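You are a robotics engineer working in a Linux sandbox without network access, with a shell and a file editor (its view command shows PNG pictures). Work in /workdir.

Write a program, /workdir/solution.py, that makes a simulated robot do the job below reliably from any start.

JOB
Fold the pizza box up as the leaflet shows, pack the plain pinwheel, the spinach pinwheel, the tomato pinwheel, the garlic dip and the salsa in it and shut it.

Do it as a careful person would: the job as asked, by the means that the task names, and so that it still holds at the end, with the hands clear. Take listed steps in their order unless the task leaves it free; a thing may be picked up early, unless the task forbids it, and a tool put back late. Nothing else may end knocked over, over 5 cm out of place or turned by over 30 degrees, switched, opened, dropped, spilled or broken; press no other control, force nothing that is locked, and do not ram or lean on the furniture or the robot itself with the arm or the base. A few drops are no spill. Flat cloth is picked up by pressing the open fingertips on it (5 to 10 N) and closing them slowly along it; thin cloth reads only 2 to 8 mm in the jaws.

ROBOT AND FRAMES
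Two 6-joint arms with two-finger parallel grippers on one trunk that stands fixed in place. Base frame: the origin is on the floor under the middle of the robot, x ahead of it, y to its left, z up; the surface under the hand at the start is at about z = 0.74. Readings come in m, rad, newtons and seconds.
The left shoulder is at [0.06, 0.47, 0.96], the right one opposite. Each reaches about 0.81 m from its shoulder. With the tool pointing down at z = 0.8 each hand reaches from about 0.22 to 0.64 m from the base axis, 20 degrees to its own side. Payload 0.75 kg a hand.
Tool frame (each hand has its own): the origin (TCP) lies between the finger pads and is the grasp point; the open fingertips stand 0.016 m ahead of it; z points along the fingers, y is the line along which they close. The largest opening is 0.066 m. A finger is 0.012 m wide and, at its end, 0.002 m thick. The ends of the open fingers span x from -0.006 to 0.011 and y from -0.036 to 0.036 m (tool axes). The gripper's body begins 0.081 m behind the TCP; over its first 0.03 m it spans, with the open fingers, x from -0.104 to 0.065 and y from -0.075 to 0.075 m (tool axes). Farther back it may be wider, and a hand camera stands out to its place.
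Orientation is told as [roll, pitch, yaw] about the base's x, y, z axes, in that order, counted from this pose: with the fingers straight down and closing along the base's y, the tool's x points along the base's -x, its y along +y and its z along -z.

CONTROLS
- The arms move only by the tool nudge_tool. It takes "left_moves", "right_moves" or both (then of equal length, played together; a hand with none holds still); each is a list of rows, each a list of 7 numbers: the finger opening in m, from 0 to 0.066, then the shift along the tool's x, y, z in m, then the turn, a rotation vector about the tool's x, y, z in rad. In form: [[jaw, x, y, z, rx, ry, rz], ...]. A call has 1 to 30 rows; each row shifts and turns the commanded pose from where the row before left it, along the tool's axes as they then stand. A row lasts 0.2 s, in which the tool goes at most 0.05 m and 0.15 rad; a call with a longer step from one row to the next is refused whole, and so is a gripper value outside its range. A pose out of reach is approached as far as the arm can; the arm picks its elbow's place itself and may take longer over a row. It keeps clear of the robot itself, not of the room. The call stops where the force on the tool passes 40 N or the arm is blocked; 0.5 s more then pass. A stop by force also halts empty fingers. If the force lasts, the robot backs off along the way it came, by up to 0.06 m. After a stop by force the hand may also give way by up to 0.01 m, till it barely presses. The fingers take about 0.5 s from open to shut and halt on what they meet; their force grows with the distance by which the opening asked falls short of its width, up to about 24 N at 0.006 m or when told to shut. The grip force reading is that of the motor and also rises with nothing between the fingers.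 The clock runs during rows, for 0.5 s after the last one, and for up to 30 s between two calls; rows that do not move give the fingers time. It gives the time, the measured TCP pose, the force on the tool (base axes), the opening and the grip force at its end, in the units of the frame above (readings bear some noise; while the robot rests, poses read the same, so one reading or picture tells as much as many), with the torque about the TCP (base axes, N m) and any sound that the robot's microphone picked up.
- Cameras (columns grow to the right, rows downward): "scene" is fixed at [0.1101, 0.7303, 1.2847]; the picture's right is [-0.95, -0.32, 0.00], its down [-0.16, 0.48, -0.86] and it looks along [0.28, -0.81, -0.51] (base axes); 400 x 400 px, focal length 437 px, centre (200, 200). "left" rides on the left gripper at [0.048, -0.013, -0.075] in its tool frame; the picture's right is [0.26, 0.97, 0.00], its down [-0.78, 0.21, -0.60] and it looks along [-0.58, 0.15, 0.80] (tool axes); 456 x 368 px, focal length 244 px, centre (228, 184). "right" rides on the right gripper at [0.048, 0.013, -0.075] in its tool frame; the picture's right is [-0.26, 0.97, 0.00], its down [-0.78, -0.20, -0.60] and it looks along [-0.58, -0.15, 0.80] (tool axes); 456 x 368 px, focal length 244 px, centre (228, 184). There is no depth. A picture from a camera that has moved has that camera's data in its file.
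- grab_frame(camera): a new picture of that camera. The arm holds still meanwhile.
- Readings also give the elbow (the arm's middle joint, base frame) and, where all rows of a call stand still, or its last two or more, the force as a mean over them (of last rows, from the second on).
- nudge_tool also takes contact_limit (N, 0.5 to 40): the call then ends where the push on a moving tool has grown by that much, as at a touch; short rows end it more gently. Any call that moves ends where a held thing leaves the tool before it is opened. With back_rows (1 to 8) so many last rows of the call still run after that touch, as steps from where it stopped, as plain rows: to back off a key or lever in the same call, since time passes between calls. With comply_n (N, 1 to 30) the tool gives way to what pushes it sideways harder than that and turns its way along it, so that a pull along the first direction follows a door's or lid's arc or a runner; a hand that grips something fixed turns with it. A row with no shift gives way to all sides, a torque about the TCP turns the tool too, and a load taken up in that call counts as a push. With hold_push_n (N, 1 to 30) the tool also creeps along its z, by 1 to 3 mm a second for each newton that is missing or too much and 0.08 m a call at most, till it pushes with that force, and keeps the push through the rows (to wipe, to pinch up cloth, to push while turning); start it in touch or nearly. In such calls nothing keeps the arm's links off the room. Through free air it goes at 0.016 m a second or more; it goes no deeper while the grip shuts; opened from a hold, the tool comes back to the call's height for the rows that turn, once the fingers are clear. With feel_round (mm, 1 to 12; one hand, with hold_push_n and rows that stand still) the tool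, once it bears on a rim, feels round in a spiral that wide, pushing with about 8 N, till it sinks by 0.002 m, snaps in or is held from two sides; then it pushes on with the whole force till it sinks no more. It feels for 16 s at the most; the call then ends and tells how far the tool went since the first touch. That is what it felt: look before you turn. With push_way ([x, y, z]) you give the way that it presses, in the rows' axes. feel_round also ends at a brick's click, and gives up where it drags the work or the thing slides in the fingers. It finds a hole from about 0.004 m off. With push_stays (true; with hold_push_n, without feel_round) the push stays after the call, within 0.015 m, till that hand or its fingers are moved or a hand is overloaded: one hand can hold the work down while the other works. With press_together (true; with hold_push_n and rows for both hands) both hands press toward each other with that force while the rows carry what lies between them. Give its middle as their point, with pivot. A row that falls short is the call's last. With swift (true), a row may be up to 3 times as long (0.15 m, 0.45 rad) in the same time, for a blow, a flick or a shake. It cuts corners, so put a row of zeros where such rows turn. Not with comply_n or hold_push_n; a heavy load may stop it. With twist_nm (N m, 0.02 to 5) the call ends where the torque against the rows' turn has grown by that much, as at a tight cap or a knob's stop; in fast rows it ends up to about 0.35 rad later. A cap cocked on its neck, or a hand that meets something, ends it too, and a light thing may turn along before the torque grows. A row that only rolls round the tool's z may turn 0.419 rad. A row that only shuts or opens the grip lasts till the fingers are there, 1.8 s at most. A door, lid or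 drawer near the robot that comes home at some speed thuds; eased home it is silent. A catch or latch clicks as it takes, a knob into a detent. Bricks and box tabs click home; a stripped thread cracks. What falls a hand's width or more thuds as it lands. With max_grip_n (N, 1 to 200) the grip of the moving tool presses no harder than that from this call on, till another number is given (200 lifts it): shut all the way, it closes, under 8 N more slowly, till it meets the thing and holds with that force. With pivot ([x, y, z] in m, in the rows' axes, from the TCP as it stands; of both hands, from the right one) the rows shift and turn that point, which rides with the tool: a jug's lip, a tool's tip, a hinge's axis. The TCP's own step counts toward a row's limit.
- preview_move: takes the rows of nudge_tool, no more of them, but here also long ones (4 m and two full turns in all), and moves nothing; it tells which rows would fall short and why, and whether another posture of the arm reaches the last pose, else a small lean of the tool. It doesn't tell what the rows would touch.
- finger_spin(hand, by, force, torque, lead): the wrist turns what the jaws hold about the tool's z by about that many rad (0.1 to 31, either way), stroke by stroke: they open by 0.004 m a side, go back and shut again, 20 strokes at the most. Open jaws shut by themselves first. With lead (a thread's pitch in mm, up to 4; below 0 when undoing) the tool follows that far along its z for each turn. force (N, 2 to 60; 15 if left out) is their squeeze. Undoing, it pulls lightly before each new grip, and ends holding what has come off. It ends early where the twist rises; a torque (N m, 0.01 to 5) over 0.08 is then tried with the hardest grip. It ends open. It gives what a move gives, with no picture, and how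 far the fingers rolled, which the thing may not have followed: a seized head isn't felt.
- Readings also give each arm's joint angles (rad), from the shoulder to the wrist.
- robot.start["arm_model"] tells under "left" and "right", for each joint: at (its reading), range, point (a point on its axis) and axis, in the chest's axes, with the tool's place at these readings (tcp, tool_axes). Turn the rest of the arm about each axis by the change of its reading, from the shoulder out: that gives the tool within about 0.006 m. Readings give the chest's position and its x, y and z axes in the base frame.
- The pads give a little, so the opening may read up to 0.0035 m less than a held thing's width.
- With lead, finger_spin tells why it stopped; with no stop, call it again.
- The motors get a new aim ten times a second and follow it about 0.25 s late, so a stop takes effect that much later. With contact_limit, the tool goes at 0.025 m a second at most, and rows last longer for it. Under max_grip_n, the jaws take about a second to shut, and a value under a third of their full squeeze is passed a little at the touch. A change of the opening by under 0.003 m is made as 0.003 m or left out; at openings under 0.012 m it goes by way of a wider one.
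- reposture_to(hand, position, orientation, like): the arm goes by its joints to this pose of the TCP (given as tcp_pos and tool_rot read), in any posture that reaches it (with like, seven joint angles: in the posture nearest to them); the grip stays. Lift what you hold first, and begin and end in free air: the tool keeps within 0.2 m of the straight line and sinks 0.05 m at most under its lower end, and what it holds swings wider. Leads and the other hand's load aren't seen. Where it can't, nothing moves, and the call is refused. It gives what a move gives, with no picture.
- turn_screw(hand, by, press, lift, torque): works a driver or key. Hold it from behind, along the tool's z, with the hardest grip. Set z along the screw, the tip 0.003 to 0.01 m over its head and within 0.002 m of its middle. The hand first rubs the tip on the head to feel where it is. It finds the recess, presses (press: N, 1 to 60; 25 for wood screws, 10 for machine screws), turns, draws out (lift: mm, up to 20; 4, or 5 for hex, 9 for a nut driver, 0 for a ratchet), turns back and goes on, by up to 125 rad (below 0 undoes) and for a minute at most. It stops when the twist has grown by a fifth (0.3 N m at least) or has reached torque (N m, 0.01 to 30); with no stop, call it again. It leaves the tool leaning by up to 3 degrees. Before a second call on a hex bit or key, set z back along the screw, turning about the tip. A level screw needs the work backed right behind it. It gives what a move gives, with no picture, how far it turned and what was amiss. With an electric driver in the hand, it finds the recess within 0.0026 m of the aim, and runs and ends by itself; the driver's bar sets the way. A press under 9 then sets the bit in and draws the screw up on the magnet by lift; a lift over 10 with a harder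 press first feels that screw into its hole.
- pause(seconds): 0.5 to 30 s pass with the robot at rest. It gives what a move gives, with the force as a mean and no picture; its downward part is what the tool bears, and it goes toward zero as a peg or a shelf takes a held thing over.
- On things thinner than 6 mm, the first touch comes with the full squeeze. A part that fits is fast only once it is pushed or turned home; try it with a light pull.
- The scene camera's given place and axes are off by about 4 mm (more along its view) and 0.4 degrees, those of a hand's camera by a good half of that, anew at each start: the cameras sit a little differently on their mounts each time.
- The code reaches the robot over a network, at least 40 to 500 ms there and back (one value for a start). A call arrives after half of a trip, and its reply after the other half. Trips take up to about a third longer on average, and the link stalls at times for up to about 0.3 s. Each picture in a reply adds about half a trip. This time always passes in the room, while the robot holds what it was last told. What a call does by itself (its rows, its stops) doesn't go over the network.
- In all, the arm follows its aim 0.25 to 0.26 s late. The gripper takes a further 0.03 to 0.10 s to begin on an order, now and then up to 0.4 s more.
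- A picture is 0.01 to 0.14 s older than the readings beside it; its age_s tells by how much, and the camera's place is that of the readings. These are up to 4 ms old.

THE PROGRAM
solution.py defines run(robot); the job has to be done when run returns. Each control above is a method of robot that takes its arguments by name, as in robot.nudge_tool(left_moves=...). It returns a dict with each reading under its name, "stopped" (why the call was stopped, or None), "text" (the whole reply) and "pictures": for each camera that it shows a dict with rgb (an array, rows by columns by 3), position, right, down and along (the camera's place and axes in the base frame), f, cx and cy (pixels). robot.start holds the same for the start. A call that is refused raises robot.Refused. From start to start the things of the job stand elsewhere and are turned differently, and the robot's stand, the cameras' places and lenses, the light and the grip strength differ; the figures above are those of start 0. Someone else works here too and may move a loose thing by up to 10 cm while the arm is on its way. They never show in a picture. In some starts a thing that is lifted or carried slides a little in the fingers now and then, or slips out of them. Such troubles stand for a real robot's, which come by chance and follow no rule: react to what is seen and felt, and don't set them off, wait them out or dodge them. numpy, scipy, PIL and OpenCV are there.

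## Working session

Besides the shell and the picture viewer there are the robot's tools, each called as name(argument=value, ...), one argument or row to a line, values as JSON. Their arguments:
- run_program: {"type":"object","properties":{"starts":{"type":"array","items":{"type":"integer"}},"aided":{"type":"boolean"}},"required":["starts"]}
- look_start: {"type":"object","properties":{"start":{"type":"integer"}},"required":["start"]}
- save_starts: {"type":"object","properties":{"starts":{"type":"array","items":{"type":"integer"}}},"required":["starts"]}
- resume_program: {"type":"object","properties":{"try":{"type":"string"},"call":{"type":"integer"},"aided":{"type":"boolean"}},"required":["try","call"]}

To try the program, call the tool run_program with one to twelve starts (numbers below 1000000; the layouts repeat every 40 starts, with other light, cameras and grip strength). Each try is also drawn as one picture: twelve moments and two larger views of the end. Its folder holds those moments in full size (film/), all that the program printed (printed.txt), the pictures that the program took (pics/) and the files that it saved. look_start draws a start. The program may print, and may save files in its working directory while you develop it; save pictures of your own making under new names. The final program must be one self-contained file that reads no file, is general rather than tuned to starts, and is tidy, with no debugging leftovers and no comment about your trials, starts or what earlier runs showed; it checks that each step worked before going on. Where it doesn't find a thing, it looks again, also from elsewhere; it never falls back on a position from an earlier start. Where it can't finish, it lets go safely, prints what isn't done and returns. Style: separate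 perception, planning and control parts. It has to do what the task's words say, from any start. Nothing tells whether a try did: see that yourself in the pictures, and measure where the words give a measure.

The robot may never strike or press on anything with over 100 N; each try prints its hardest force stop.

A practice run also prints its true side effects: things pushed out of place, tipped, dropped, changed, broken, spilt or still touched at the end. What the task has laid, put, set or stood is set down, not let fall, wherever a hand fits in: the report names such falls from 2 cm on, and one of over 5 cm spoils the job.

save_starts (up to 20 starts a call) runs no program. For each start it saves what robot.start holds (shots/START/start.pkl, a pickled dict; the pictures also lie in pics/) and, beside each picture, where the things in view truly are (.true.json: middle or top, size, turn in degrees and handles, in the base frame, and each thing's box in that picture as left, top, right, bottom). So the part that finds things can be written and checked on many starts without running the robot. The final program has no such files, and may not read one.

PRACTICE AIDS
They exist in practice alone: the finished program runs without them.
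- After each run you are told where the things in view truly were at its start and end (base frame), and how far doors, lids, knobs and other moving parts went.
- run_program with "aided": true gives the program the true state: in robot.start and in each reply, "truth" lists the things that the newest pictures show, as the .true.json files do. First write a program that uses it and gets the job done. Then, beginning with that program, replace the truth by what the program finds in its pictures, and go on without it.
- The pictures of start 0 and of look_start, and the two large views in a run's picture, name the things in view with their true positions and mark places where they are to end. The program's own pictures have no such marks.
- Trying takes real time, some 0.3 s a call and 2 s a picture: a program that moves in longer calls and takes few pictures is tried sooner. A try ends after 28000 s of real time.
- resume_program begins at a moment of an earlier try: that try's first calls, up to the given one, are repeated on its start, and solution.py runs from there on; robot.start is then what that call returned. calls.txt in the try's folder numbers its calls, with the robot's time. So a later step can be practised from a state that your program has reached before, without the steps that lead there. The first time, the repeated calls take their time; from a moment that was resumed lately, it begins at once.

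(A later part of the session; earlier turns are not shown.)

```bash
cd /workdir && ls dev runs && cat dev/kin.py dev/ctl.py
```

```text
dev:
build.sh
ctl.py
e1.py
e2.py
e3.py
e4.py
e5.py
flatfit.py
kin.py
mont.py
shots.py

runs:
002_start1
003_start0
004_start0
005_start0
005_start3
005_start9
006_start3
006_start9
007_start9
008_start9
009_start9
010_start9
011_start9
012_start9
import numpy as np
from scipy.spatial.transform import Rotation as Rot
R0=np.diag([-1.,1.,-1.])
def rpy2R(r): return Rot.from_euler('xyz',r).as_matrix()@R0
def R2rpy(R): return Rot.from_matrix(R@R0).as_euler('xyz')
def rx(a): c,s=np.cos(a),np.sin(a); return np.array([[1,0,0],[0,c,-s],[0,s,c]])
def ry(a): c,s=np.cos(a),np.sin(a); return np.array([[c,0,s],[0,1,0],[-s,0,c]])
def rz(a): c,s=np.cos(a),np.sin(a); return np.array([[c,-s,0],[s,c,0],[0,0,1]])
UP=np.array([0.05955,0,0.3]); FORE=0.3; HAND=0.1997
TOOL=np.array([[0,0,1],[0,1,0],[-1,0,0.]])
SIGN={'left':-1,'right':1}
def fk(hand,q,full=False):
    s=SIGN[hand]
    P0=np.array([0.06,-s*0.47,0.96])
    A=rz(s*q[0]); B=A@ry(q[1]); E=P0+B@UP
    C=B@ry(q[2]-np.pi/2); W=E+C[:,0]*FORE
    D=C@rx(s*q[3]); F=D@ry(q[4]); G=F@rx(s*q[5])
    p=W+G[:,0]*HAND
    if full:
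        ax=np.array([[0,0,s],A[:,1],A[:,1],s*C[:,0],D[:,1],s*F[:,0]]); pts=np.array([P0,P0,E,E,W,W])
        return p,G@TOOL,ax,pts
    return p,G@TOOL
def jac(hand,q):
    p,R,ax,pts=fk(hand,q,True)
    return np.vstack([np.cross(ax,p-pts).T,ax.T])
def ik(hand,p,R):
    s=SIGN[hand]; P0=np.array([0.06,-s*0.47,0.96])
    W=p-R[:,2]*HAND-P0
    yaw=np.arctan2(W[1],W[0]); r=np.hypot(W[0],W[1]); d=np.hypot(r,W[2]); L=np.hypot(UP[0],UP[2])
    if d>L+FORE-1e-4: return None
    a=np.arccos((L*L+d*d-FORE**2)/(2*L*d)); g=np.arccos((L*L+FORE**2-d*d)/(2*L*FORE)); off=np.arctan2(UP[0],UP[2])
    q1=np.pi/2-np.arctan2(W[2],r)-a-off; q2=np.pi-g+off
    C=rz(yaw)@ry(q1+q2-np.pi/2)
    M=C.T@R@TOOL.T
    q4=np.arccos(np.clip(M[0,0],-1,1)); q3=np.arctan2(M[1,0],-M[2,0]); q5=np.arctan2(M[0,1],M[0,2])
    return np.array([s*yaw,q1,q2,s*q3,q4,s*q5])
def q6(r,h): q=r[h+'_joint angles']; return np.array(q[:2]+q[3:])
if __name__=='__main__':
    import pickle
    for i in range(4):
        s=pickle.load(open(f'shots/{i}/start.pkl','rb'))
        for h in SIGN:
            m=s['arm_model'][h]; q=np.array(m['at'][:2]+m['at'][3:])
            p,R=fk(h,q); print(np.round(p-[0,0,.96]-m['tcp'],4),np.abs(R-np.array(m['tool_axes'])).max().round(4),np.abs(ik(h,p,R)-q).max().round(6), np.round(p-s[h+'_tcp_pos'],4))
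            c=s['pictures'][h]; R=rpy2R(s[h+'_tool_rot']); print('  ',np.round(R.T@(c['position']-np.array(s[h+'_tcp_pos'])),4),np.round(R.T@c['right'],3),np.round(R.T@c['along'],3))
import pickle
LOG=[]
def save(): pickle.dump(LOG,open('log.pkl','wb'))
def rotvec(R): return Rot.from_matrix(R).as_rotvec()
def expm(v): return Rot.from_rotvec(v).as_matrix()
KP=np.array([43,265,227,10.4,37,10.4])
def grav(h,q):
    p,R,ax,pts=fk(h,q,True); t=np.zeros(6)
    for m,c,n in [(0.8,(pts[1]+pts[2])/2,2),(0.6,(pts[2]+pts[4])/2,4),(0.8,pts[4]+R[:,2]*0.08,6)]:
        t[:n]+=(ax[:n]*np.cross(c-pts[:n],[0,0,-9.81*m])).sum(1)
    return t
def servo(h,q):
    G=grav(h,q)
    return (np.array([-.6,0,0,1,1.3,-1.3])+G*[0,3.2,3,16,12,0])*1e-3,(np.array([6,3,8.5,3,3,6])+abs(G)*[0,1.6,0,0,0,0])*1e-3
CAL={9:(np.radians([0.15,-0.93,0.07,0.94,-1.25,2.34]),np.array([-6.99,-4.9,-7.2])*1e-3,np.radians(-.3)),
     3:(np.radians([1.56,-0.14,0.24,-3.14,-2.87,-2.28]),np.array([-5.97,-2.81,-0.78])*1e-3,np.radians(-.47))}
class Arm:
    def __init__(s,robot,hand,cal=None):
        s.robot,s.hand=robot,hand
        s.off,s.base=np.zeros(6),np.zeros(3)
        if cal:
            s.off,b,z=CAL[cal]; s.off=s.off+[z,0,0,0,0,0]; c=np.array([.35,-.2,0]); P0=np.array([.06,-.47,0]); s.base=rz(z)@(P0+b-c)+c-P0
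        s.read(robot.start)
        s.cp,s.cR=fk(hand,s.q); s.jaw=min(0.066,s.width); s.tp,s.tR=s.p,s.R; s.tq=s.q; s.dir=np.zeros(6); s.F=np.zeros(3)
    def read(s,r):
        h=s.hand; s.r=r
        q=ik(h,np.array(r[h+'_tcp_pos']),rpy2R(r[h+'_tool_rot'])); q0=q6(r,h)
        s.q=q if q is not None and abs(q-q0).max()<.004 else q0
        s.p,s.R=fk(h,s.q+s.off); s.p=s.p+s.base
        s.f=np.array(r[h+'_force']); s.width=r[h+'_width']; s.gf=r[h+'_gripper_force']
        for k in r:
            if 'reach' in k or 'sound' in k or 'hear' in k or 'short' in k: print('   !!',k,r[k])
    def solve(s,p,R):
        q=ik(s.hand,p-s.base,R)
        if q is None: raise RuntimeError(f'unreachable {p}')
        return q-s.off
    def log(s,kind):
        LOG.append(dict(kind=kind,hand=s.hand,cp=s.cp.copy(),cR=s.cR.copy(),tp=s.tp,tR=s.tR,p=s.p,R=s.R,jaw=s.jaw,r={k:v for k,v in s.r.items() if k not in('pictures','text','arm_model')}))
    def jump(s,p,R):
        p=np.array(p,float); q=s.solve(p,R); cp,cR=fk(s.hand,q-servo(s.hand,q)[0])
        s.read(s.robot.reposture_to(hand=s.hand,position=[float(x) for x in cp],orientation=[float(x) for x in R2rpy(cR)]))
        s.cp,s.cR,s.tp,s.tR,s.tq=cp,cR,p,R,q; s.log('jump')
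    def rows(s,way,step=0.03,turn=0.11):
        rows=[]
        for w in way:
            p,R,jaw=w[:3]; F=np.array(w[3],float) if len(w)>3 else np.zeros(3)
            p=np.array(p,float); dp=p-s.tp; dr=rotvec(s.tR.T@R)
            n=max(1,int(np.ceil(max(np.linalg.norm(dp)/step,np.linalg.norm(dr)/turn))))
            for i in range(1,n+1):
                k=i/n; q=s.solve(s.tp+dp*k,s.tR@expm(dr*k)); s.dir=np.clip(s.dir+(q-s.tq)/0.001,-1,1); s.tq=q
                b,wd=servo(s.hand,q); cp,cR=fk(s.hand,q-b+wd*s.dir+jac(s.hand,q)[:3].T@(s.F+(F-s.F)*k)/KP)
                m=int(np.ceil(max(np.linalg.norm(cp-s.cp)/.049,np.linalg.norm(rotvec(s.cR.T@cR))/.148,1e-9))); d=(cp-s.cp)/m; t=rotvec(s.cR.T@cR)/m
                for _ in range(m):
                    rows.append([float(np.clip(s.jaw+(jaw-s.jaw)*k,0,0.066))]+[float(x) for x in s.cR.T@d]+[float(x) for x in t]); s.cR=s.cR@expm(t)
                s.cp,s.cR=cp,cR
            s.tp,s.tR,s.jaw,s.F=p,R,jaw,F
        return rows
    def path(s,way,step=0.03,turn=0.11,**kw):
        rows=s.rows(way,step,turn)
        for i in range(0,len(rows),30):
            s.read(s.robot.nudge_tool(**{s.hand+'_moves':rows[i:i+30]},**kw))
            if s.r['stopped']: print('STOP',s.r['stopped']); break
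        s.log('path')
    def move(s,p=None,R=None,jaw=None,F=(0,0,0),**kw):
        s.path([(s.tp if p is None else p,s.tR if R is None else R,s.jaw if jaw is None else jaw,F)],**kw)
    def shot(s,cam=None,tag=''):
        r=s.robot.grab_frame(camera=cam or s.hand); c=r['pictures'][cam or s.hand]
        LOG.append(dict(kind='shot',tag=tag,hand=s.hand,cam=cam or s.hand,pic=c,q=s.q.copy(),p=s.p.copy(),R=s.R.copy(),width=s.width,truth=r.get('truth'),f=s.f.copy()))
        s.r=dict(s.r,truth=r.get('truth'))
        return c,r.get('truth')
def truthbox(T):
    for t in T:
        if t['name']=='pizza box': return np.array(t['centre']),np.radians(t['yaw']+180)
SHORT={'front wall':'FW','right side':'RS','left side':'LS','right front ear':'RFE','left front ear':'LFE','wall top':'WT','inner wall':'IW','back wall':'BW','right back ear':'RBE','left back ear':'LBE','lid':'LID','lid flap':'FLAP','left lid wing':'LW','right lid wing':'RW'}
def state(T):
    o=''
    for t in T or []:
        if t['name']=='pizza box': o=f"box{t['centre']} {(t['yaw'])%360-180:.0f} tilt{t['tilt']} "+o
        elif 'now' in t and abs(t['now'])>=1: o+=f"{SHORT.get(t['name'][10:],t['name'])}={t['now']:.1f} "
    return o
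LOCAL={'pizza box':(0,0),'pizza box front wall':(0,101.5),'pizza box back wall':(0,-101.5),'pizza box left side':(96.5,0),'pizza box right side':(-96.5,0)}
class Box:
    def __init__(s,T): s.yaw=None; s.up(T)
    def up(s,T):
        d={t['name']:t for t in T or []}
        P=[];Q=[]
        for n,l in LOCAL.items():
            if n in d: P.append(np.array(l)*1e-3);Q.append(d[n].get('pivot',d[n]['centre'])[:2])
        if 'pizza box' not in d: return
        P,Q=np.array(P),np.array(Q); y0=np.radians(d['pizza box']['yaw']+180)
        a=(P-P.mean(0))@rz(y0)[:2,:2].T;b=Q-Q.mean(0)
        s.yaw=y0+np.clip((a[:,0]*b[:,1]-a[:,1]*b[:,0]).sum()/((a*b).sum()+.004),-.009,.009); s.B=rz(s.yaw)
        s.c=np.r_[Q.mean(0)-s.B[:2,:2]@P.mean(0),0.74]
    def W(s,u,v,z): return s.c+s.B@np.array([u,v,z])*1e-3
    def L(s,p): return s.B.T@(p-s.c)*1e3
def report(A,X,tag,pic=False):
    if pic: A.shot(tag=tag)
    Y=Box(A.r['truth']) if any(t['name']=='pizza box' for t in A.r['truth']) else X
    tips=[Y.L(A.p+A.R@[0,sg*A.width/2,0.016]) for sg in(-1,1)]
    print(tag,'w %.1f gf %.1f'%(A.width*1e3,A.gf),np.round(tips,1).tolist(),np.round(A.f),state(A.r.get('truth')))
```

```bash
cd /workdir && cat dev/e5.py dev/build.sh dev/shots.py dev/flatfit.py; cat shots/9/pics/000_scene.true.json | head -c 6000
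```

```text
def run(robot):
    A=Arm(robot,'right',9); Lf=Arm(robot,'left'); X=Box(robot.start['truth'])
    Lf.jump([0.25,0.7,1.05],R0)
    rep=lambda t,p=False: report(A,X,t,p)
    def lift(name,pt,out,reach,P,g,steps,flip=1,l0=-1.8,hold=0):
        # pt: where the inner tip stands (u,v); out: direction to the edge (deg); reach: distance to the edge
        print('trial',name,P,g); X.up(A.r['truth']); F=(0,0,-P); w0=min(.066,(reach+2.5)*1e-3)
        def pose(z,lean,w):
            R=X.B@rz(np.radians(out))@ry(-np.radians(lean))@rz(flip*np.pi/2)@R0
            return X.W(*pt,z)-R@[0,flip*w/2,0.016],R
        A.move(jaw=w0); A.jump(*pose(60,l0,w0)); A.shot()
        A.path([(*pose(15,l0,w0),w0),(*pose(8,l0,w0),w0),(*pose(2.7,l0,w0),w0),(*pose(2.7,l0,w0),w0,F)],step=.02); rep('press')
        A.move(*pose(2.7,l0,w0-.004),jaw=0,F=F,max_grip_n=g); rep('close')
        w=A.width
        for a in steps:
            A.move(*pose(2.7,a,w),F=F,turn=.05); rep('lean')
            for i in range(hold):
                A.read(robot.pause(seconds=2)); rep(' wait')
            if A.width<w-.006: break
        A.move(jaw=.066,F=F); rep('open')
        A.move(*pose(70,20,.066)); A.move(*pose(70,-3,.066)); rep('up')
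    try:
        lift('side',(90,-20),0,55.5,25,8,(6,),hold=4)
        lift('ear',(-118,94),90,62.5,22,6,(5,10,15,25,35,45))
        lift('side',(90,-20),0,55.5,30,20,(5,10,15,25,35))
        A.shot('scene')
    finally: save()
#!/bin/bash
# build.sh exp.py : kin + ctl + exp -> solution.py
cd /workdir; { sed '/^if __name__/,$d' dev/kin.py; cat dev/ctl.py; for f in "$@"; do sed '/^if __name__/,$d' $f | grep -v '#dev$'; done; } > solution.py; python3 -m py_compile solution.py
import sys,pickle
from PIL import Image, ImageDraw
# shots.py run cols scale [indices or tags]  -> tmp/m.png
run,cols,sc=sys.argv[1],int(sys.argv[2]),float(sys.argv[3])
S=[l for l in pickle.load(open(f'runs/{run}/log.pkl','rb')) if l['kind']=='shot']
ix=[int(a) for a in sys.argv[4:]] or range(len(S))
w,h=int(456*sc),int(368*sc)
W=Image.new('RGB',(w*cols,h*((len(ix)+cols-1)//cols)))
for k,i in enumerate(ix):
    im=Image.fromarray(S[i]['pic']['rgb'])
    if S[i]['cam']=='scene': im=im.crop((0,77,400,400))
    im=im.resize((w,h),Image.LANCZOS); ImageDraw.Draw(im).text((2,2),f"{i} {S[i]['tag']}",fill=(0,255,0))
    W.paste(im,((k%cols)*w,(k//cols)*h))
W.save('tmp/m.png')
import sys; sys.path.insert(0,'dev')
from kin import *
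import pickle,cv2
from PIL import Image
from scipy.ndimage import map_coordinates, gaussian_filter
def expm(v): return Rot.from_rotvec(v).as_matrix()
HALF=np.array([(0,203),(34,203),(37,206),(68,206),(71,203),(92,203),(94.5,151),(None,None),(100.5,156.5),(134,156.5),(143.5,138),(143.5,98.5),(145.5,98.5),(145.5,-100.5),(143.5,-100.5),(143.5,-136.5),(134,-154.5),(100.5,-154.5),(None,None),(103,-162),(113,-172),(122,-185),(130.5,-201),(130.5,-322),(92.5,-337),(None,None),(86,-344),(75,-383),(0,-383)],float)/1000
CREASE=np.array([[(96.5,-95),(96.5,90)],[(-96.5,-95),(-96.5,90)],[(-90,-101.5),(90,-101.5)],[(-90,-150.5),(90,-150.5)],[(-85,-343),(85,-343)],[(92.5,-160),(92.5,-335)],[(-92.5,-160),(-92.5,-335)],[(-30,101.5),(30,101.5)]])/1000
def samples(HALF=HALF):
    P=[];N=[];K=[]
    for sg in(1,-1):
        for a,b in zip(HALF[:-1],HALF[1:]):
            L=np.linalg.norm(b-a)
            if not L>0.008: continue
            t=(b-a)/L; n=np.array([-t[1],t[0]])
            for s in np.arange(0.003,L-0.002,0.004):
                P.append((a+t*s)*[sg,1]);N.append(n*[sg,1]);K.append(0)
    for a,b in CREASE:
        L=np.linalg.norm(b-a);t=(b-a)/L
        for s in np.arange(0,L,0.006): P.append(a+t*s);N.append([-t[1],t[0]]);K.append(1)
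    P=np.array(P);N=np.array(N)
    return np.c_[P,np.zeros(len(P))],np.c_[N,np.zeros(len(N))],np.array(K)
def proj(P,o,Rc,c):
    D=(P-o)@Rc; return D[:,:2]/D[:,2:]*c['f']+[c['cx']-.5,c['cy']-.5],D[:,2]
def fit(c,c0,B,fmask,HALF=HALF,init=None):
    rgb=gaussian_filter(c['rgb'].astype(float),(.7,.7,0)); ch=(rgb[...,0]-rgb[...,2])/(rgb.sum(2)+30); lum=np.log(gaussian_filter(rgb.sum(2),.8)+10)
    o=np.array(c['position']);Rc=np.array([c['right'],c['down'],c['along']]).T; u,_,v=np.linalg.svd(Rc);Rc=u@v
    o0,R0_=o.copy(),Rc.copy()
    if init is not None: o,Rc=init
    P,N,K=samples(HALF); P=c0+P@B.T;N=N@B.T
    for W in ((30,30,20,14,8,6,4,4,4,3,3) if init is None else (5,4,3,3)):
        x,z=proj(P,o,Rc,c); x2,_=proj(P+N*1e-3,o,Rc,c); t=proj(P+np.cross(N,[0,0,1])*1e-3,o,Rc,c)[0]-x
        n=np.c_[-t[:,1],t[:,0]];n/=np.linalg.norm(n,axis=1)[:,None];n*=np.sign((n*(x2-x)).sum(1))[:,None]
        s=np.arange(-W-1,W+1.01,.5); X=x[:,None]+n[:,None]*s[None,:,None]
        g=lambda im,o=1,cv=0:map_coordinates(im,[X[...,1],X[...,0]],order=o,cval=cv)
        bad=g(fmask,1,1)>0.01
        a=g(ch); sc=np.zeros_like(a); sc[:,2:-2]=(a[:,:-4]-a[:,4:])/0.03
        l=g(lum); s2=np.zeros_like(a); s2[:,4:-4]=(l[:,:-8]+l[:,8:]-2*l[:,4:-4])/0.03
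        sc=np.where(K[:,None]==0,sc,s2 if W<=8 else 0); sc[bad]=0
        i=np.clip(sc.argmax(1),1,len(s)-2); r=np.arange(len(P)); y0,y1,y2=sc[r,i-1],sc[r,i],sc[r,i+1]
        d=s[i]+.25*(y0-y2)/np.minimum(y0-2*y1+y2,-1e-6)
        ok=(y1>1)&(z>0.03)&(y0>0)&(y2>0)&(abs(d)<W)
        J=np.zeros((len(P),6))
        for k in range(6):
            e=np.zeros(6);e[k]=1e-4
            J[:,k]=((proj(P,o+e[:3],expm(e[3:])@Rc,c)[0]-x)*n).sum(1)/1e-4
        pr=np.r_[o-o0,Rot.from_matrix(Rc@R0_.T).as_rotvec()]; Pw=np.diag(1/np.array([.015]*3+[.08]*3)**2)*(1 if W<=8 else W**2/10)
        e=np.zeros(6)
        for it in range(6):
            res=d-J@e; w=ok/(1+(res/(W/5))**2)*np.where(K==1,.4,1)
            H=J.T@(J*w[:,None])+Pw; e=np.linalg.solve(H,J.T@(w*d)-Pw@pr)
        o=o+e[:3];Rc=expm(e[3:])@Rc
    global MEAS; MEAS=(P[ok],(x+n*d[:,None])[ok],n[ok],np.nonzero(ok)[0])
    return o,Rc,H,int((ok&(abs(res)<1)).sum()),np.median(abs(res[ok])) if ok.any() else 9
def load(run):
    L=pickle.load(open(run+'/log.pkl','rb')); S=[l for l in L if l['kind']=='shot']
    b=[t for s in S for t in s['truth'] if t['name']=='pizza box'][0]
    c0=np.array(b['centre']);c0[2]=0.7425
    piv={t['name']:t for s in S for t in s['truth'] if 'pivot' in t}
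    f=np.array(piv['pizza box inner wall']['handles'][0])-piv['pizza box lid flap']['handles'][0]
    B=rz(np.arctan2(f[1],f[0])-np.pi/2)
    m=np.max([s['pic']['rgb'].max(2) for s in S],0)<75
    fmask=cv2.dilate(m.astype('u1'),np.ones((9,9),'u1')).astype(float)
    return L,S,c0,B,fmask
if __name__=='__main__':
    res=0.0004
    V,U=np.meshgrid(np.arange(-0.40,0.22,res),np.arange(-0.16,0.16,res))
    acc=np.zeros(U.shape+(3,));wt=np.zeros(U.shape)
    for st in (0,3,9):
        L,S,c0,B,fmask=load(f'runs/005_start{st}')
        P=(c0+np.stack([U,V,0*U],-1)@B.T).reshape(-1,3)
        out=[]
        for s in S:
            c=s['pic'];o,Rc,H,n,med=fit(c,c0,B,fmask); s['meas']=MEAS; out.append((s,o,Rc,H,n,med))
            Rr=np.array([c['right'],c['down'],c['along']]).T
            if 0: print(n,round(med,2),np.round((o-c['position'])*1e3,1),np.round(np.degrees(Rot.from_matrix(Rc@Rr.T).as_rotvec()),1),s['q'])
            if n>80 and med<0.5:
                x,z=proj(P,o,Rc,c); x[z<.02]=-9; x=x.reshape(U.shape+(2,)).astype('f4')
                im=cv2.remap(c['rgb'],x,None,cv2.INTER_CUBIC); D=P-o
                w=cv2.remap(1-fmask,x,None,cv2.INTER_LINEAR)*((abs(D[:,2])/np.linalg.norm(D,axis=1))**6/z**2).reshape(U.shape)
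                acc+=im*w[...,None];wt+=w
        pickle.dump(out,open(f'tmp/fit{st}.pkl','wb'))
    acc=acc+acc[::-1];wt=wt+wt[::-1]
    im=(acc/(wt[...,None]+1e-9)).astype('u1')[400:]
    np.save('tmp/mean.npy',im)
    im=np.vstack([cv2.resize(im[:,:800],None,fx=2,fy=2,interpolation=cv2.INTER_CUBIC),cv2.resize(im[:,750:1550],None,fx=2,fy=2,interpolation=cv2.INTER_CUBIC)])
    for k,v0 in enumerate((-400,-100)):
        for v in range(v0,v0+320,10):
            for u in range(0,160,10): cv2.circle(im,((v-v0)*5,u*5+k*800),2 if (u%50==0 and v%50==0) else 1,(0,0,255),-1)
            if v%50==0: cv2.putText(im,str(v),((v-v0)*5,k*800+15),0,.5,(0,0,255))
    Image.fromarray(im).save('tmp/m.png')
{"time_s": 0.0, "things": [{"name": "pizza box", "centre": [0.393, -0.234, 0.741], "size": [0.193, 0.203, 0.003], "yaw": 164.0, "tilt": 0, "foot_top_z": [0.74, 0.743], "box": [208, 160, 362, 240]}, {"name": "plain pinwheel", "centre": [0.582, 0.172, 0.754], "size": [0.05, 0.05, 0.02], "yaw": -85.0, "tilt": 0, "foot_top_z": [0.744, 0.764], "box": [32, 265, 70, 297]}, {"name": "pizza box inside", "top": [0.393, -0.235, 0.743], "size": [0.166, 0.166], "yaw": 164.0}, {"name": "spinach pinwheel", "centre": [0.497, 0.165, 0.754], "size": [0.05, 0.05, 0.02], "yaw": -15.0, "tilt": 0, "foot_top_z": [0.744, 0.764], "box": [82, 281, 120, 316]}, {"name": "tomato pinwheel", "centre": [0.413, 0.157, 0.754], "size": [0.05, 0.05, 0.02], "yaw": 55.0, "tilt": 0, "foot_top_z": [0.744, 0.764], "box": [136, 299, 175, 335]}, {"name": "garlic dip", "centre": [0.549, 0.087, 0.754], "size": [0.049, 0.049, 0.02], "yaw": 95.0, "tilt": 0, "foot_top_z": [0.744, 0.764], "box": [89, 241, 123, 270]}, {"name": "salsa", "centre": [0.46, 0.079, 0.754], "size": [0.049, 0.049, 0.02], "yaw": 95.0, "tilt": 0, "foot_top_z":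 [0.744, 0.764], "box": [141, 256, 176, 287]}, {"name": "black serving tray", "centre": [0.501, 0.124, 0.746], "size": [0.17, 0.27, 0.012], "yaw": 95.0, "tilt": 0, "foot_top_z": [0.74, 0.752], "box": [7, 230, 225, 356]}, {"name": "pizza box right front ear", "centre": [0.311, -0.079, 0.741], "handles": [[0.321, -0.058, 0.741]], "moves": "turns", "axis": [0.96, -0.27, 0.0], "pivot": [0.302, -0.107, 0.741], "now": -0.0, "shut_open": [90.0, 0.0], "box": [273, 240, 319, 267]}, {"name": "pizza box inner wall", "centre": [0.442, -0.059, 0.741], "handles": [[0.446, -0.043, 0.741]], "moves": "turns", "axis": [0.96, -0.27, 0.0], "pivot": [0.436, -0.082, 0.741], "now": 0.0, "shut_open": [90.0, 0.0], "box": [168, 207, 270, 267]}, {"name": "pizza box right side", "centre": [0.277, -0.201, 0.741], "moves": "turns", "axis": [0.27, 0.96, 0.0], "pivot": [0.3, -0.208, 0.741], "now": 0.0, "shut_open": [90.0, 0.0], "box": [295, 195, 380, 253]}, {"name": "pizza box wall top", "centre": [0.435, -0.085, 0.741], "moves": "turns", "axis": [0.96, -0.27, 0.0], "pivot": [0.434, -0.089, 0.741], "now": -0.0, "shut_open": [90.0, 0.0], "box": [188, 206, 272, 254]}, {"name": "pizza box front wall", "centre": [0.427, -0.112, 0.741], "moves": "turns", "axis": [0.96, -0.27, 0.0], "pivot": [0.421, -0.136, 0.741], "now": -0.0, "shut_open": [90.0, 0.0], "box": [188, 196, 294, 254]}, {"name": "small orange t-shirt", "centre": [0.472, 0.368, 0.772], "corners": [[0.373, 0.403, 0.742], [0.543, 0.269, 0.743], [0.573, 0.317, 0.744], [0.425, 0.486, 0.748]], "top_z": 0.851, "own_corners": [[0.551, 0.373, 0.741], [0.479, 0.365, 0.741], [0.423, 0.467, 0.741], [0.527, 0.291, 0.741]], "lies_open": 0.2, "neck": [0.388, 0.391, 0.745], "box": [0, 327, 79, 400]}, {"name": "pizza box right back ear", "centre": [0.243, -0.323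, 0.741], "handles": [[0.242, -0.344, 0.741]], "moves": "turns", "axis": [-0.96, 0.27, 0.0], "pivot": [0.25, -0.296, 0.741], "now": 0.0, "shut_open": [90.0, 0.0], "box": [363, 185, 381, 203]}, {"name": "pizza box back wall", "centre": [0.36, -0.355, 0.741], "moves": "turns", "axis": [-0.96, 0.27, 0.0], "pivot": [0.366, -0.332, 0.741], "now": -0.0, "shut_open": [90.0, 0.0], "box": [279, 152, 376, 195]}]}
```

View /workdir/start0/pics/000_scene.png

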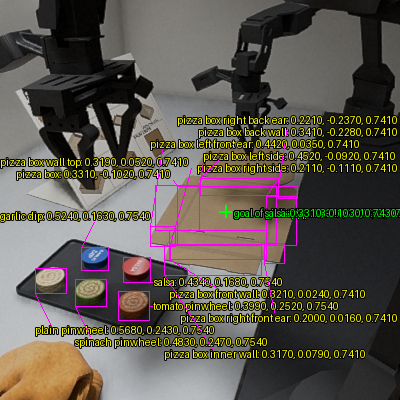

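```bash
cd /workdir && cat runs/012_start9/printed.txt; echo ------; cat runs/010_start9/printed.txt | cut -c1-200 | head -70; ls runs/012_start9
```

```text
trial side 25 8
press w 58.0 gf 0.1 [[147.0, -20.2, 0.7], [89.0, -20.2, 2.6]] [-2. -0. 28.] box[0.393, -0.234, 0.741] -16 tilt0 
close w 55.3 gf 6.5 [[144.1, -20.0, 1.2], [88.8, -20.0, 2.9]] [ 8.  3. 16.] box[0.393, -0.234, 0.741] -16 tilt0 
lean w 55.0 gf 6.1 [[143.6, -20.9, 7.8], [88.8, -20.4, 2.8]] [12.  2. 15.] box[0.393, -0.234, 0.741] -16 tilt0 LS=8.2 
 wait w 55.0 gf 5.9 [[143.4, -21.1, 8.0], [88.6, -20.5, 2.8]] [11.  2. 15.] box[0.393, -0.234, 0.741] -16 tilt0 LS=8.3 
 wait w 55.0 gf 5.6 [[143.4, -21.3, 8.0], [88.6, -20.8, 2.8]] [10.  2. 15.] box[0.393, -0.233, 0.741] -16 tilt0 LS=8.3 
 wait w 55.0 gf 6.2 [[143.3, -20.9, 8.2], [88.5, -20.4, 3.0]] [ 9.  1. 16.] box[0.393, -0.233, 0.741] -16 tilt0 LS=8.3 
 wait w 55.0 gf 6.0 [[143.2, -21.0, 8.1], [88.4, -20.5, 3.0]] [ 9.  1. 15.] box[0.393, -0.233, 0.741] -16 tilt0 LS=8.3 
open w 65.0 gf 0.1 [[152.5, -21.5, 9.3], [87.8, -20.5, 3.0]] [ 8.  1. 17.] box[0.389, -0.233, 0.741] -16 tilt0 
up w 66.0 gf 0.1 [[164.6, -18.1, 66.6], [98.6, -18.4, 69.9]] [-10.  -3.   1.] box[0.385, -0.234, 0.741] -16 tilt0 
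trial ear 22 6
press w 65.3 gf 0.1 [[-117.9, 157.3, -1.3], [-118.1, 92.0, 0.9]] [ 1.  3. 25.] box[0.385, -0.234, 0.742] -16 tilt0 
close w 63.5 gf 3.7 [[-117.6, 155.7, -0.8], [-118.0, 92.2, 0.9]] [ 4.  9. 10.] box[0.385, -0.233, 0.742] -16 tilt0 
lean w 61.5 gf 7.7 [[-117.7, 154.9, 6.0], [-118.2, 93.6, 0.9]] [ 5. 11.  9.] box[0.386, -0.233, 0.742] -15 tilt0 RFE=7.2 
lean w 61.5 gf 6.5 [[-117.5, 154.5, 10.6], [-117.9, 93.8, 1.1]] [ 5. 11.  8.] box[0.386, -0.234, 0.742] -15 tilt0 RFE=11.7 
lean w 60.7 gf 4.2 [[-117.5, 152.9, 14.9], [-117.7, 93.8, 1.0]] [ 4.  9. 10.] box[0.386, -0.236, 0.742] -14 tilt0 RFE=15.9 
lean w 57.8 gf 4.7 [[-117.2, 150.3, 24.5], [-117.5, 97.4, 1.3]] [ 3.  8. 12.] box[0.387, -0.236, 0.742] -13 tilt0 RFE=25.6 
lean w 57.5 gf 4.0 [[-118.0, 146.4, 29.9], [-117.7, 96.4, 1.5]] [ 0.  2. 12.] box[0.388, -0.235, 0.742] -13 tilt0 RFE=31.6 
   !! right hand out of reach, approached as far as the arm can row 1 (row 1: joint 6 at its end (1 is at the shoulder); short by 0.003 m and 0.035 rad)
lean w 57.5 gf 3.9 [[-117.9, 146.2, 29.8], [-117.7, 96.3, 1.3]] [1. 3. 8.] box[0.388, -0.235, 0.742] -13 tilt0 RFE=31.6 
open w 64.0 gf 0.0 [[-117.1, 151.8, 33.0], [-117.6, 96.3, 1.3]] [1. 2. 8.] box[0.388, -0.237, 0.742] -13 tilt0 RFE=10.8 
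up w 65.5 gf 0.0 [[-110.6, 198.7, 63.0], [-113.3, 135.0, 78.2]] [ -6. -12.   1.] box[0.388, -0.238, 0.742] -13 tilt0 RFE=10.8 
trial side 30 20
STOP stopped in row 6 (right hand): the force on the tool passed its limit at 40 N (the readings are from after the stop); the commanded pose is now the measured one
press w 58.7 gf 0.4 [[146.6, -20.4, 0.4], [87.9, -20.6, 2.3]] [3. 2. 1.] box[0.387, -0.238, 0.741] -13 tilt0 
close w 28.8 gf 0.1 [[133.3, -19.2, 8.8], [104.5, -19.0, 9.5]] [ 7.  2. -4.] box[0.388, -0.238, 0.742] -13 tilt0 
lean w 0.0 gf 8.6 [[102.7, -20.2, 11.8], [102.7, -20.2, 11.8]] [ 9.  3. -4.] box[0.388, -0.238, 0.742] -13 tilt0 
open w 66.0 gf 0.1 [[135.3, -20.8, 14.4], [69.5, -18.9, 9.2]] [ 8.  4. -4.] box[0.388, -0.238, 0.742] -13 tilt0 
up w 66.0 gf 0.1 [[170.6, -13.6, 110.3], [104.6, -13.4, 108.9]] [-11.  -3.  -0.] box[0.388, -0.238, 0.742] -13 tilt0 
------
trial 15 4 -1.2 0.1
press w 66.0 gf 0.1 [[148.1, -22.0, 1.2], [82.1, -21.8, 2.5]] [-0. -2. 20.] box[0.393, -0.234, 0.741] -16 tilt0 
close w 62.0 gf 5.4 [[143.6, -21.8, 1.5], [81.6, -21.7, 2.6]] [7. 1. 7.] box[0.394, -0.234, 0.741] -16 tilt0 
lean w 62.0 gf 4.4 [[143.6, -22.4, 7.5], [81.8, -22.2, 2.8]] [10.  3.  8.] box[0.393, -0.234, 0.741] -16 tilt0 LS=7 
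lean w 43.5 gf 0.0 [[124.1, -23.2, 12.8], [81.8, -22.1, 2.8]] [2. 0. 7.] box[0.395, -0.234, 0.741] -16 tilt0 
lean w 14.5 gf 0.0 [[96.8, -25.1, 12.4], [84.5, -24.3, 4.7]] [1. 1. 1.] box[0.397, -0.234, 0.742] -16 tilt0 
open w 64.5 gf 0.1 [[135.4, -28.6, 38.6], [81.6, -24.4, 3.3]] [ 1. -4. 12.] box[0.39, -0.231, 0.741] -16 tilt0 
up w 66.0 gf 0.1 [[157.2, -22.1, 66.6], [91.3, -21.8, 69.7]] [-10.  -4.   2.] box[0.385, -0.231, 0.742] -15 tilt0 
trial 15 2 -1.2 0.05
press w 65.8 gf 0.0 [[148.0, -20.3, 1.4], [82.2, -20.3, 2.7]] [ 0. -2. 18.] box[0.385, -0.231, 0.741] -15 tilt0 
close w 59.5 gf 4.4 [[144.1, -20.5, 1.2], [84.6, -20.5, 2.5]] [9. 3. 7.] box[0.384, -0.231, 0.741] -15 tilt0 
lean w 54.5 gf 3.4 [[143.6, -21.2, 7.0], [89.3, -20.9, 2.8]] [10.  2.  7.] box[0.381, -0.23, 0.741] -16 tilt0 LS=7 
lean w 40.0 gf 0.0 [[128.6, -21.4, 12.0], [89.7, -20.5, 2.9]] [6. 3. 7.] box[0.381, -0.23, 0.741] -16 tilt0 
lean w 5.0 gf 0.1 [[96.6, -22.7, 7.8], [92.4, -22.5, 5.2]] [ 3.  2. -1.] box[0.384, -0.231, 0.742] -16 tilt0 
open w 64.3 gf 0.0 [[141.6, -27.5, 38.7], [88.1, -23.8, 3.2]] [ 2. -3. 12.] box[0.375, -0.228, 0.741] -16 tilt0 
up w 66.0 gf 0.1 [[163.4, -19.9, 66.9], [97.5, -19.9, 70.2]] [-9. -4.  1.] box[0.37, -0.228, 0.742] -16 tilt0 
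trial 22 7 -1.2 0.1
press w 66.0 gf 0.0 [[147.6, -20.4, 0.9], [81.6, -20.3, 2.3]] [ 5.  0. 27.] box[0.37, -0.228, 0.741] -16 tilt0 
close w 62.0 gf 5.3 [[143.9, -19.8, 1.1], [81.9, -20.1, 2.0]] [ 8.  3. 14.] box[0.37, -0.228, 0.741] -16 tilt0 
lean w 62.0 gf 4.9 [[143.5, -20.5, 6.9], [81.6, -20.5, 2.3]] [11.  3. 11.] box[0.369, -0.227, 0.741] -16 tilt0 LS=7 
lean w 41.8 gf 0.0 [[122.7, -22.3, 11.7], [82.0, -20.7, 2.4]] [ 0. -1. 16.] box[0.37, -0.227, 0.741] -16 tilt0 
lean w 0.0 gf 10.9 [[84.3, -24.2, 3.3], [84.3, -24.2, 3.3]] [2. 2. 2.] box[0.372, -0.229, 0.742] -16 tilt0 
open w 63.5 gf 0.1 [[137.1, -29.9, 37.1], [83.8, -24.7, 3.0]] [ 3. -5. 18.] box[0.365, -0.227, 0.741] -16 tilt0 
up w 66.0 gf 0.1 [[160.9, -19.7, 66.6], [95.0, -20.0, 70.1]] [-9. -3.  2.] box[0.358, -0.226, 0.742] -16 tilt0 
trial 22 7 -0.6 0.05
press w 66.0 gf 0.0 [[148.0, -21.0, 1.4], [82.0, -21.0, 2.1]] [ 5.  1. 26.] box[0.358, -0.226, 0.741] -16 tilt0 
close w 62.0 gf 3.9 [[143.8, -20.9, 1.6], [81.8, -20.9, 2.3]] [ 8.  2. 12.] box[0.358, -0.226, 0.741] -16 tilt0 
lean w 43.7 gf 1.2 [[126.6, -21.4, 5.0], [83.0, -21.0, 2.1]] [ 2.  1. 16.] box[0.358, -0.226, 0.741] -16 tilt0 
open w 65.0 gf 0.1 [[146.8, -22.1, 7.2], [82.0, -20.9, 2.2]] [ 2. -1. 13.] box[0.352, -0.225, 0.741] -16 tilt0 
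up w 65.8 gf 0.1 [[156.0, -18.9, 65.7], [90.3, -18.8, 68.9]] [-8. -4.  1.] box[0.35, -0.226, 0.742] -16 tilt0 
calls.txt
film
film.png
log.pkl
pics
printed.txt
solution.py
```

```bash
cd /workdir && python3 dev/shots.py 007_start9 2 1.4 0 1 2 3
```

```text
(no output)
```

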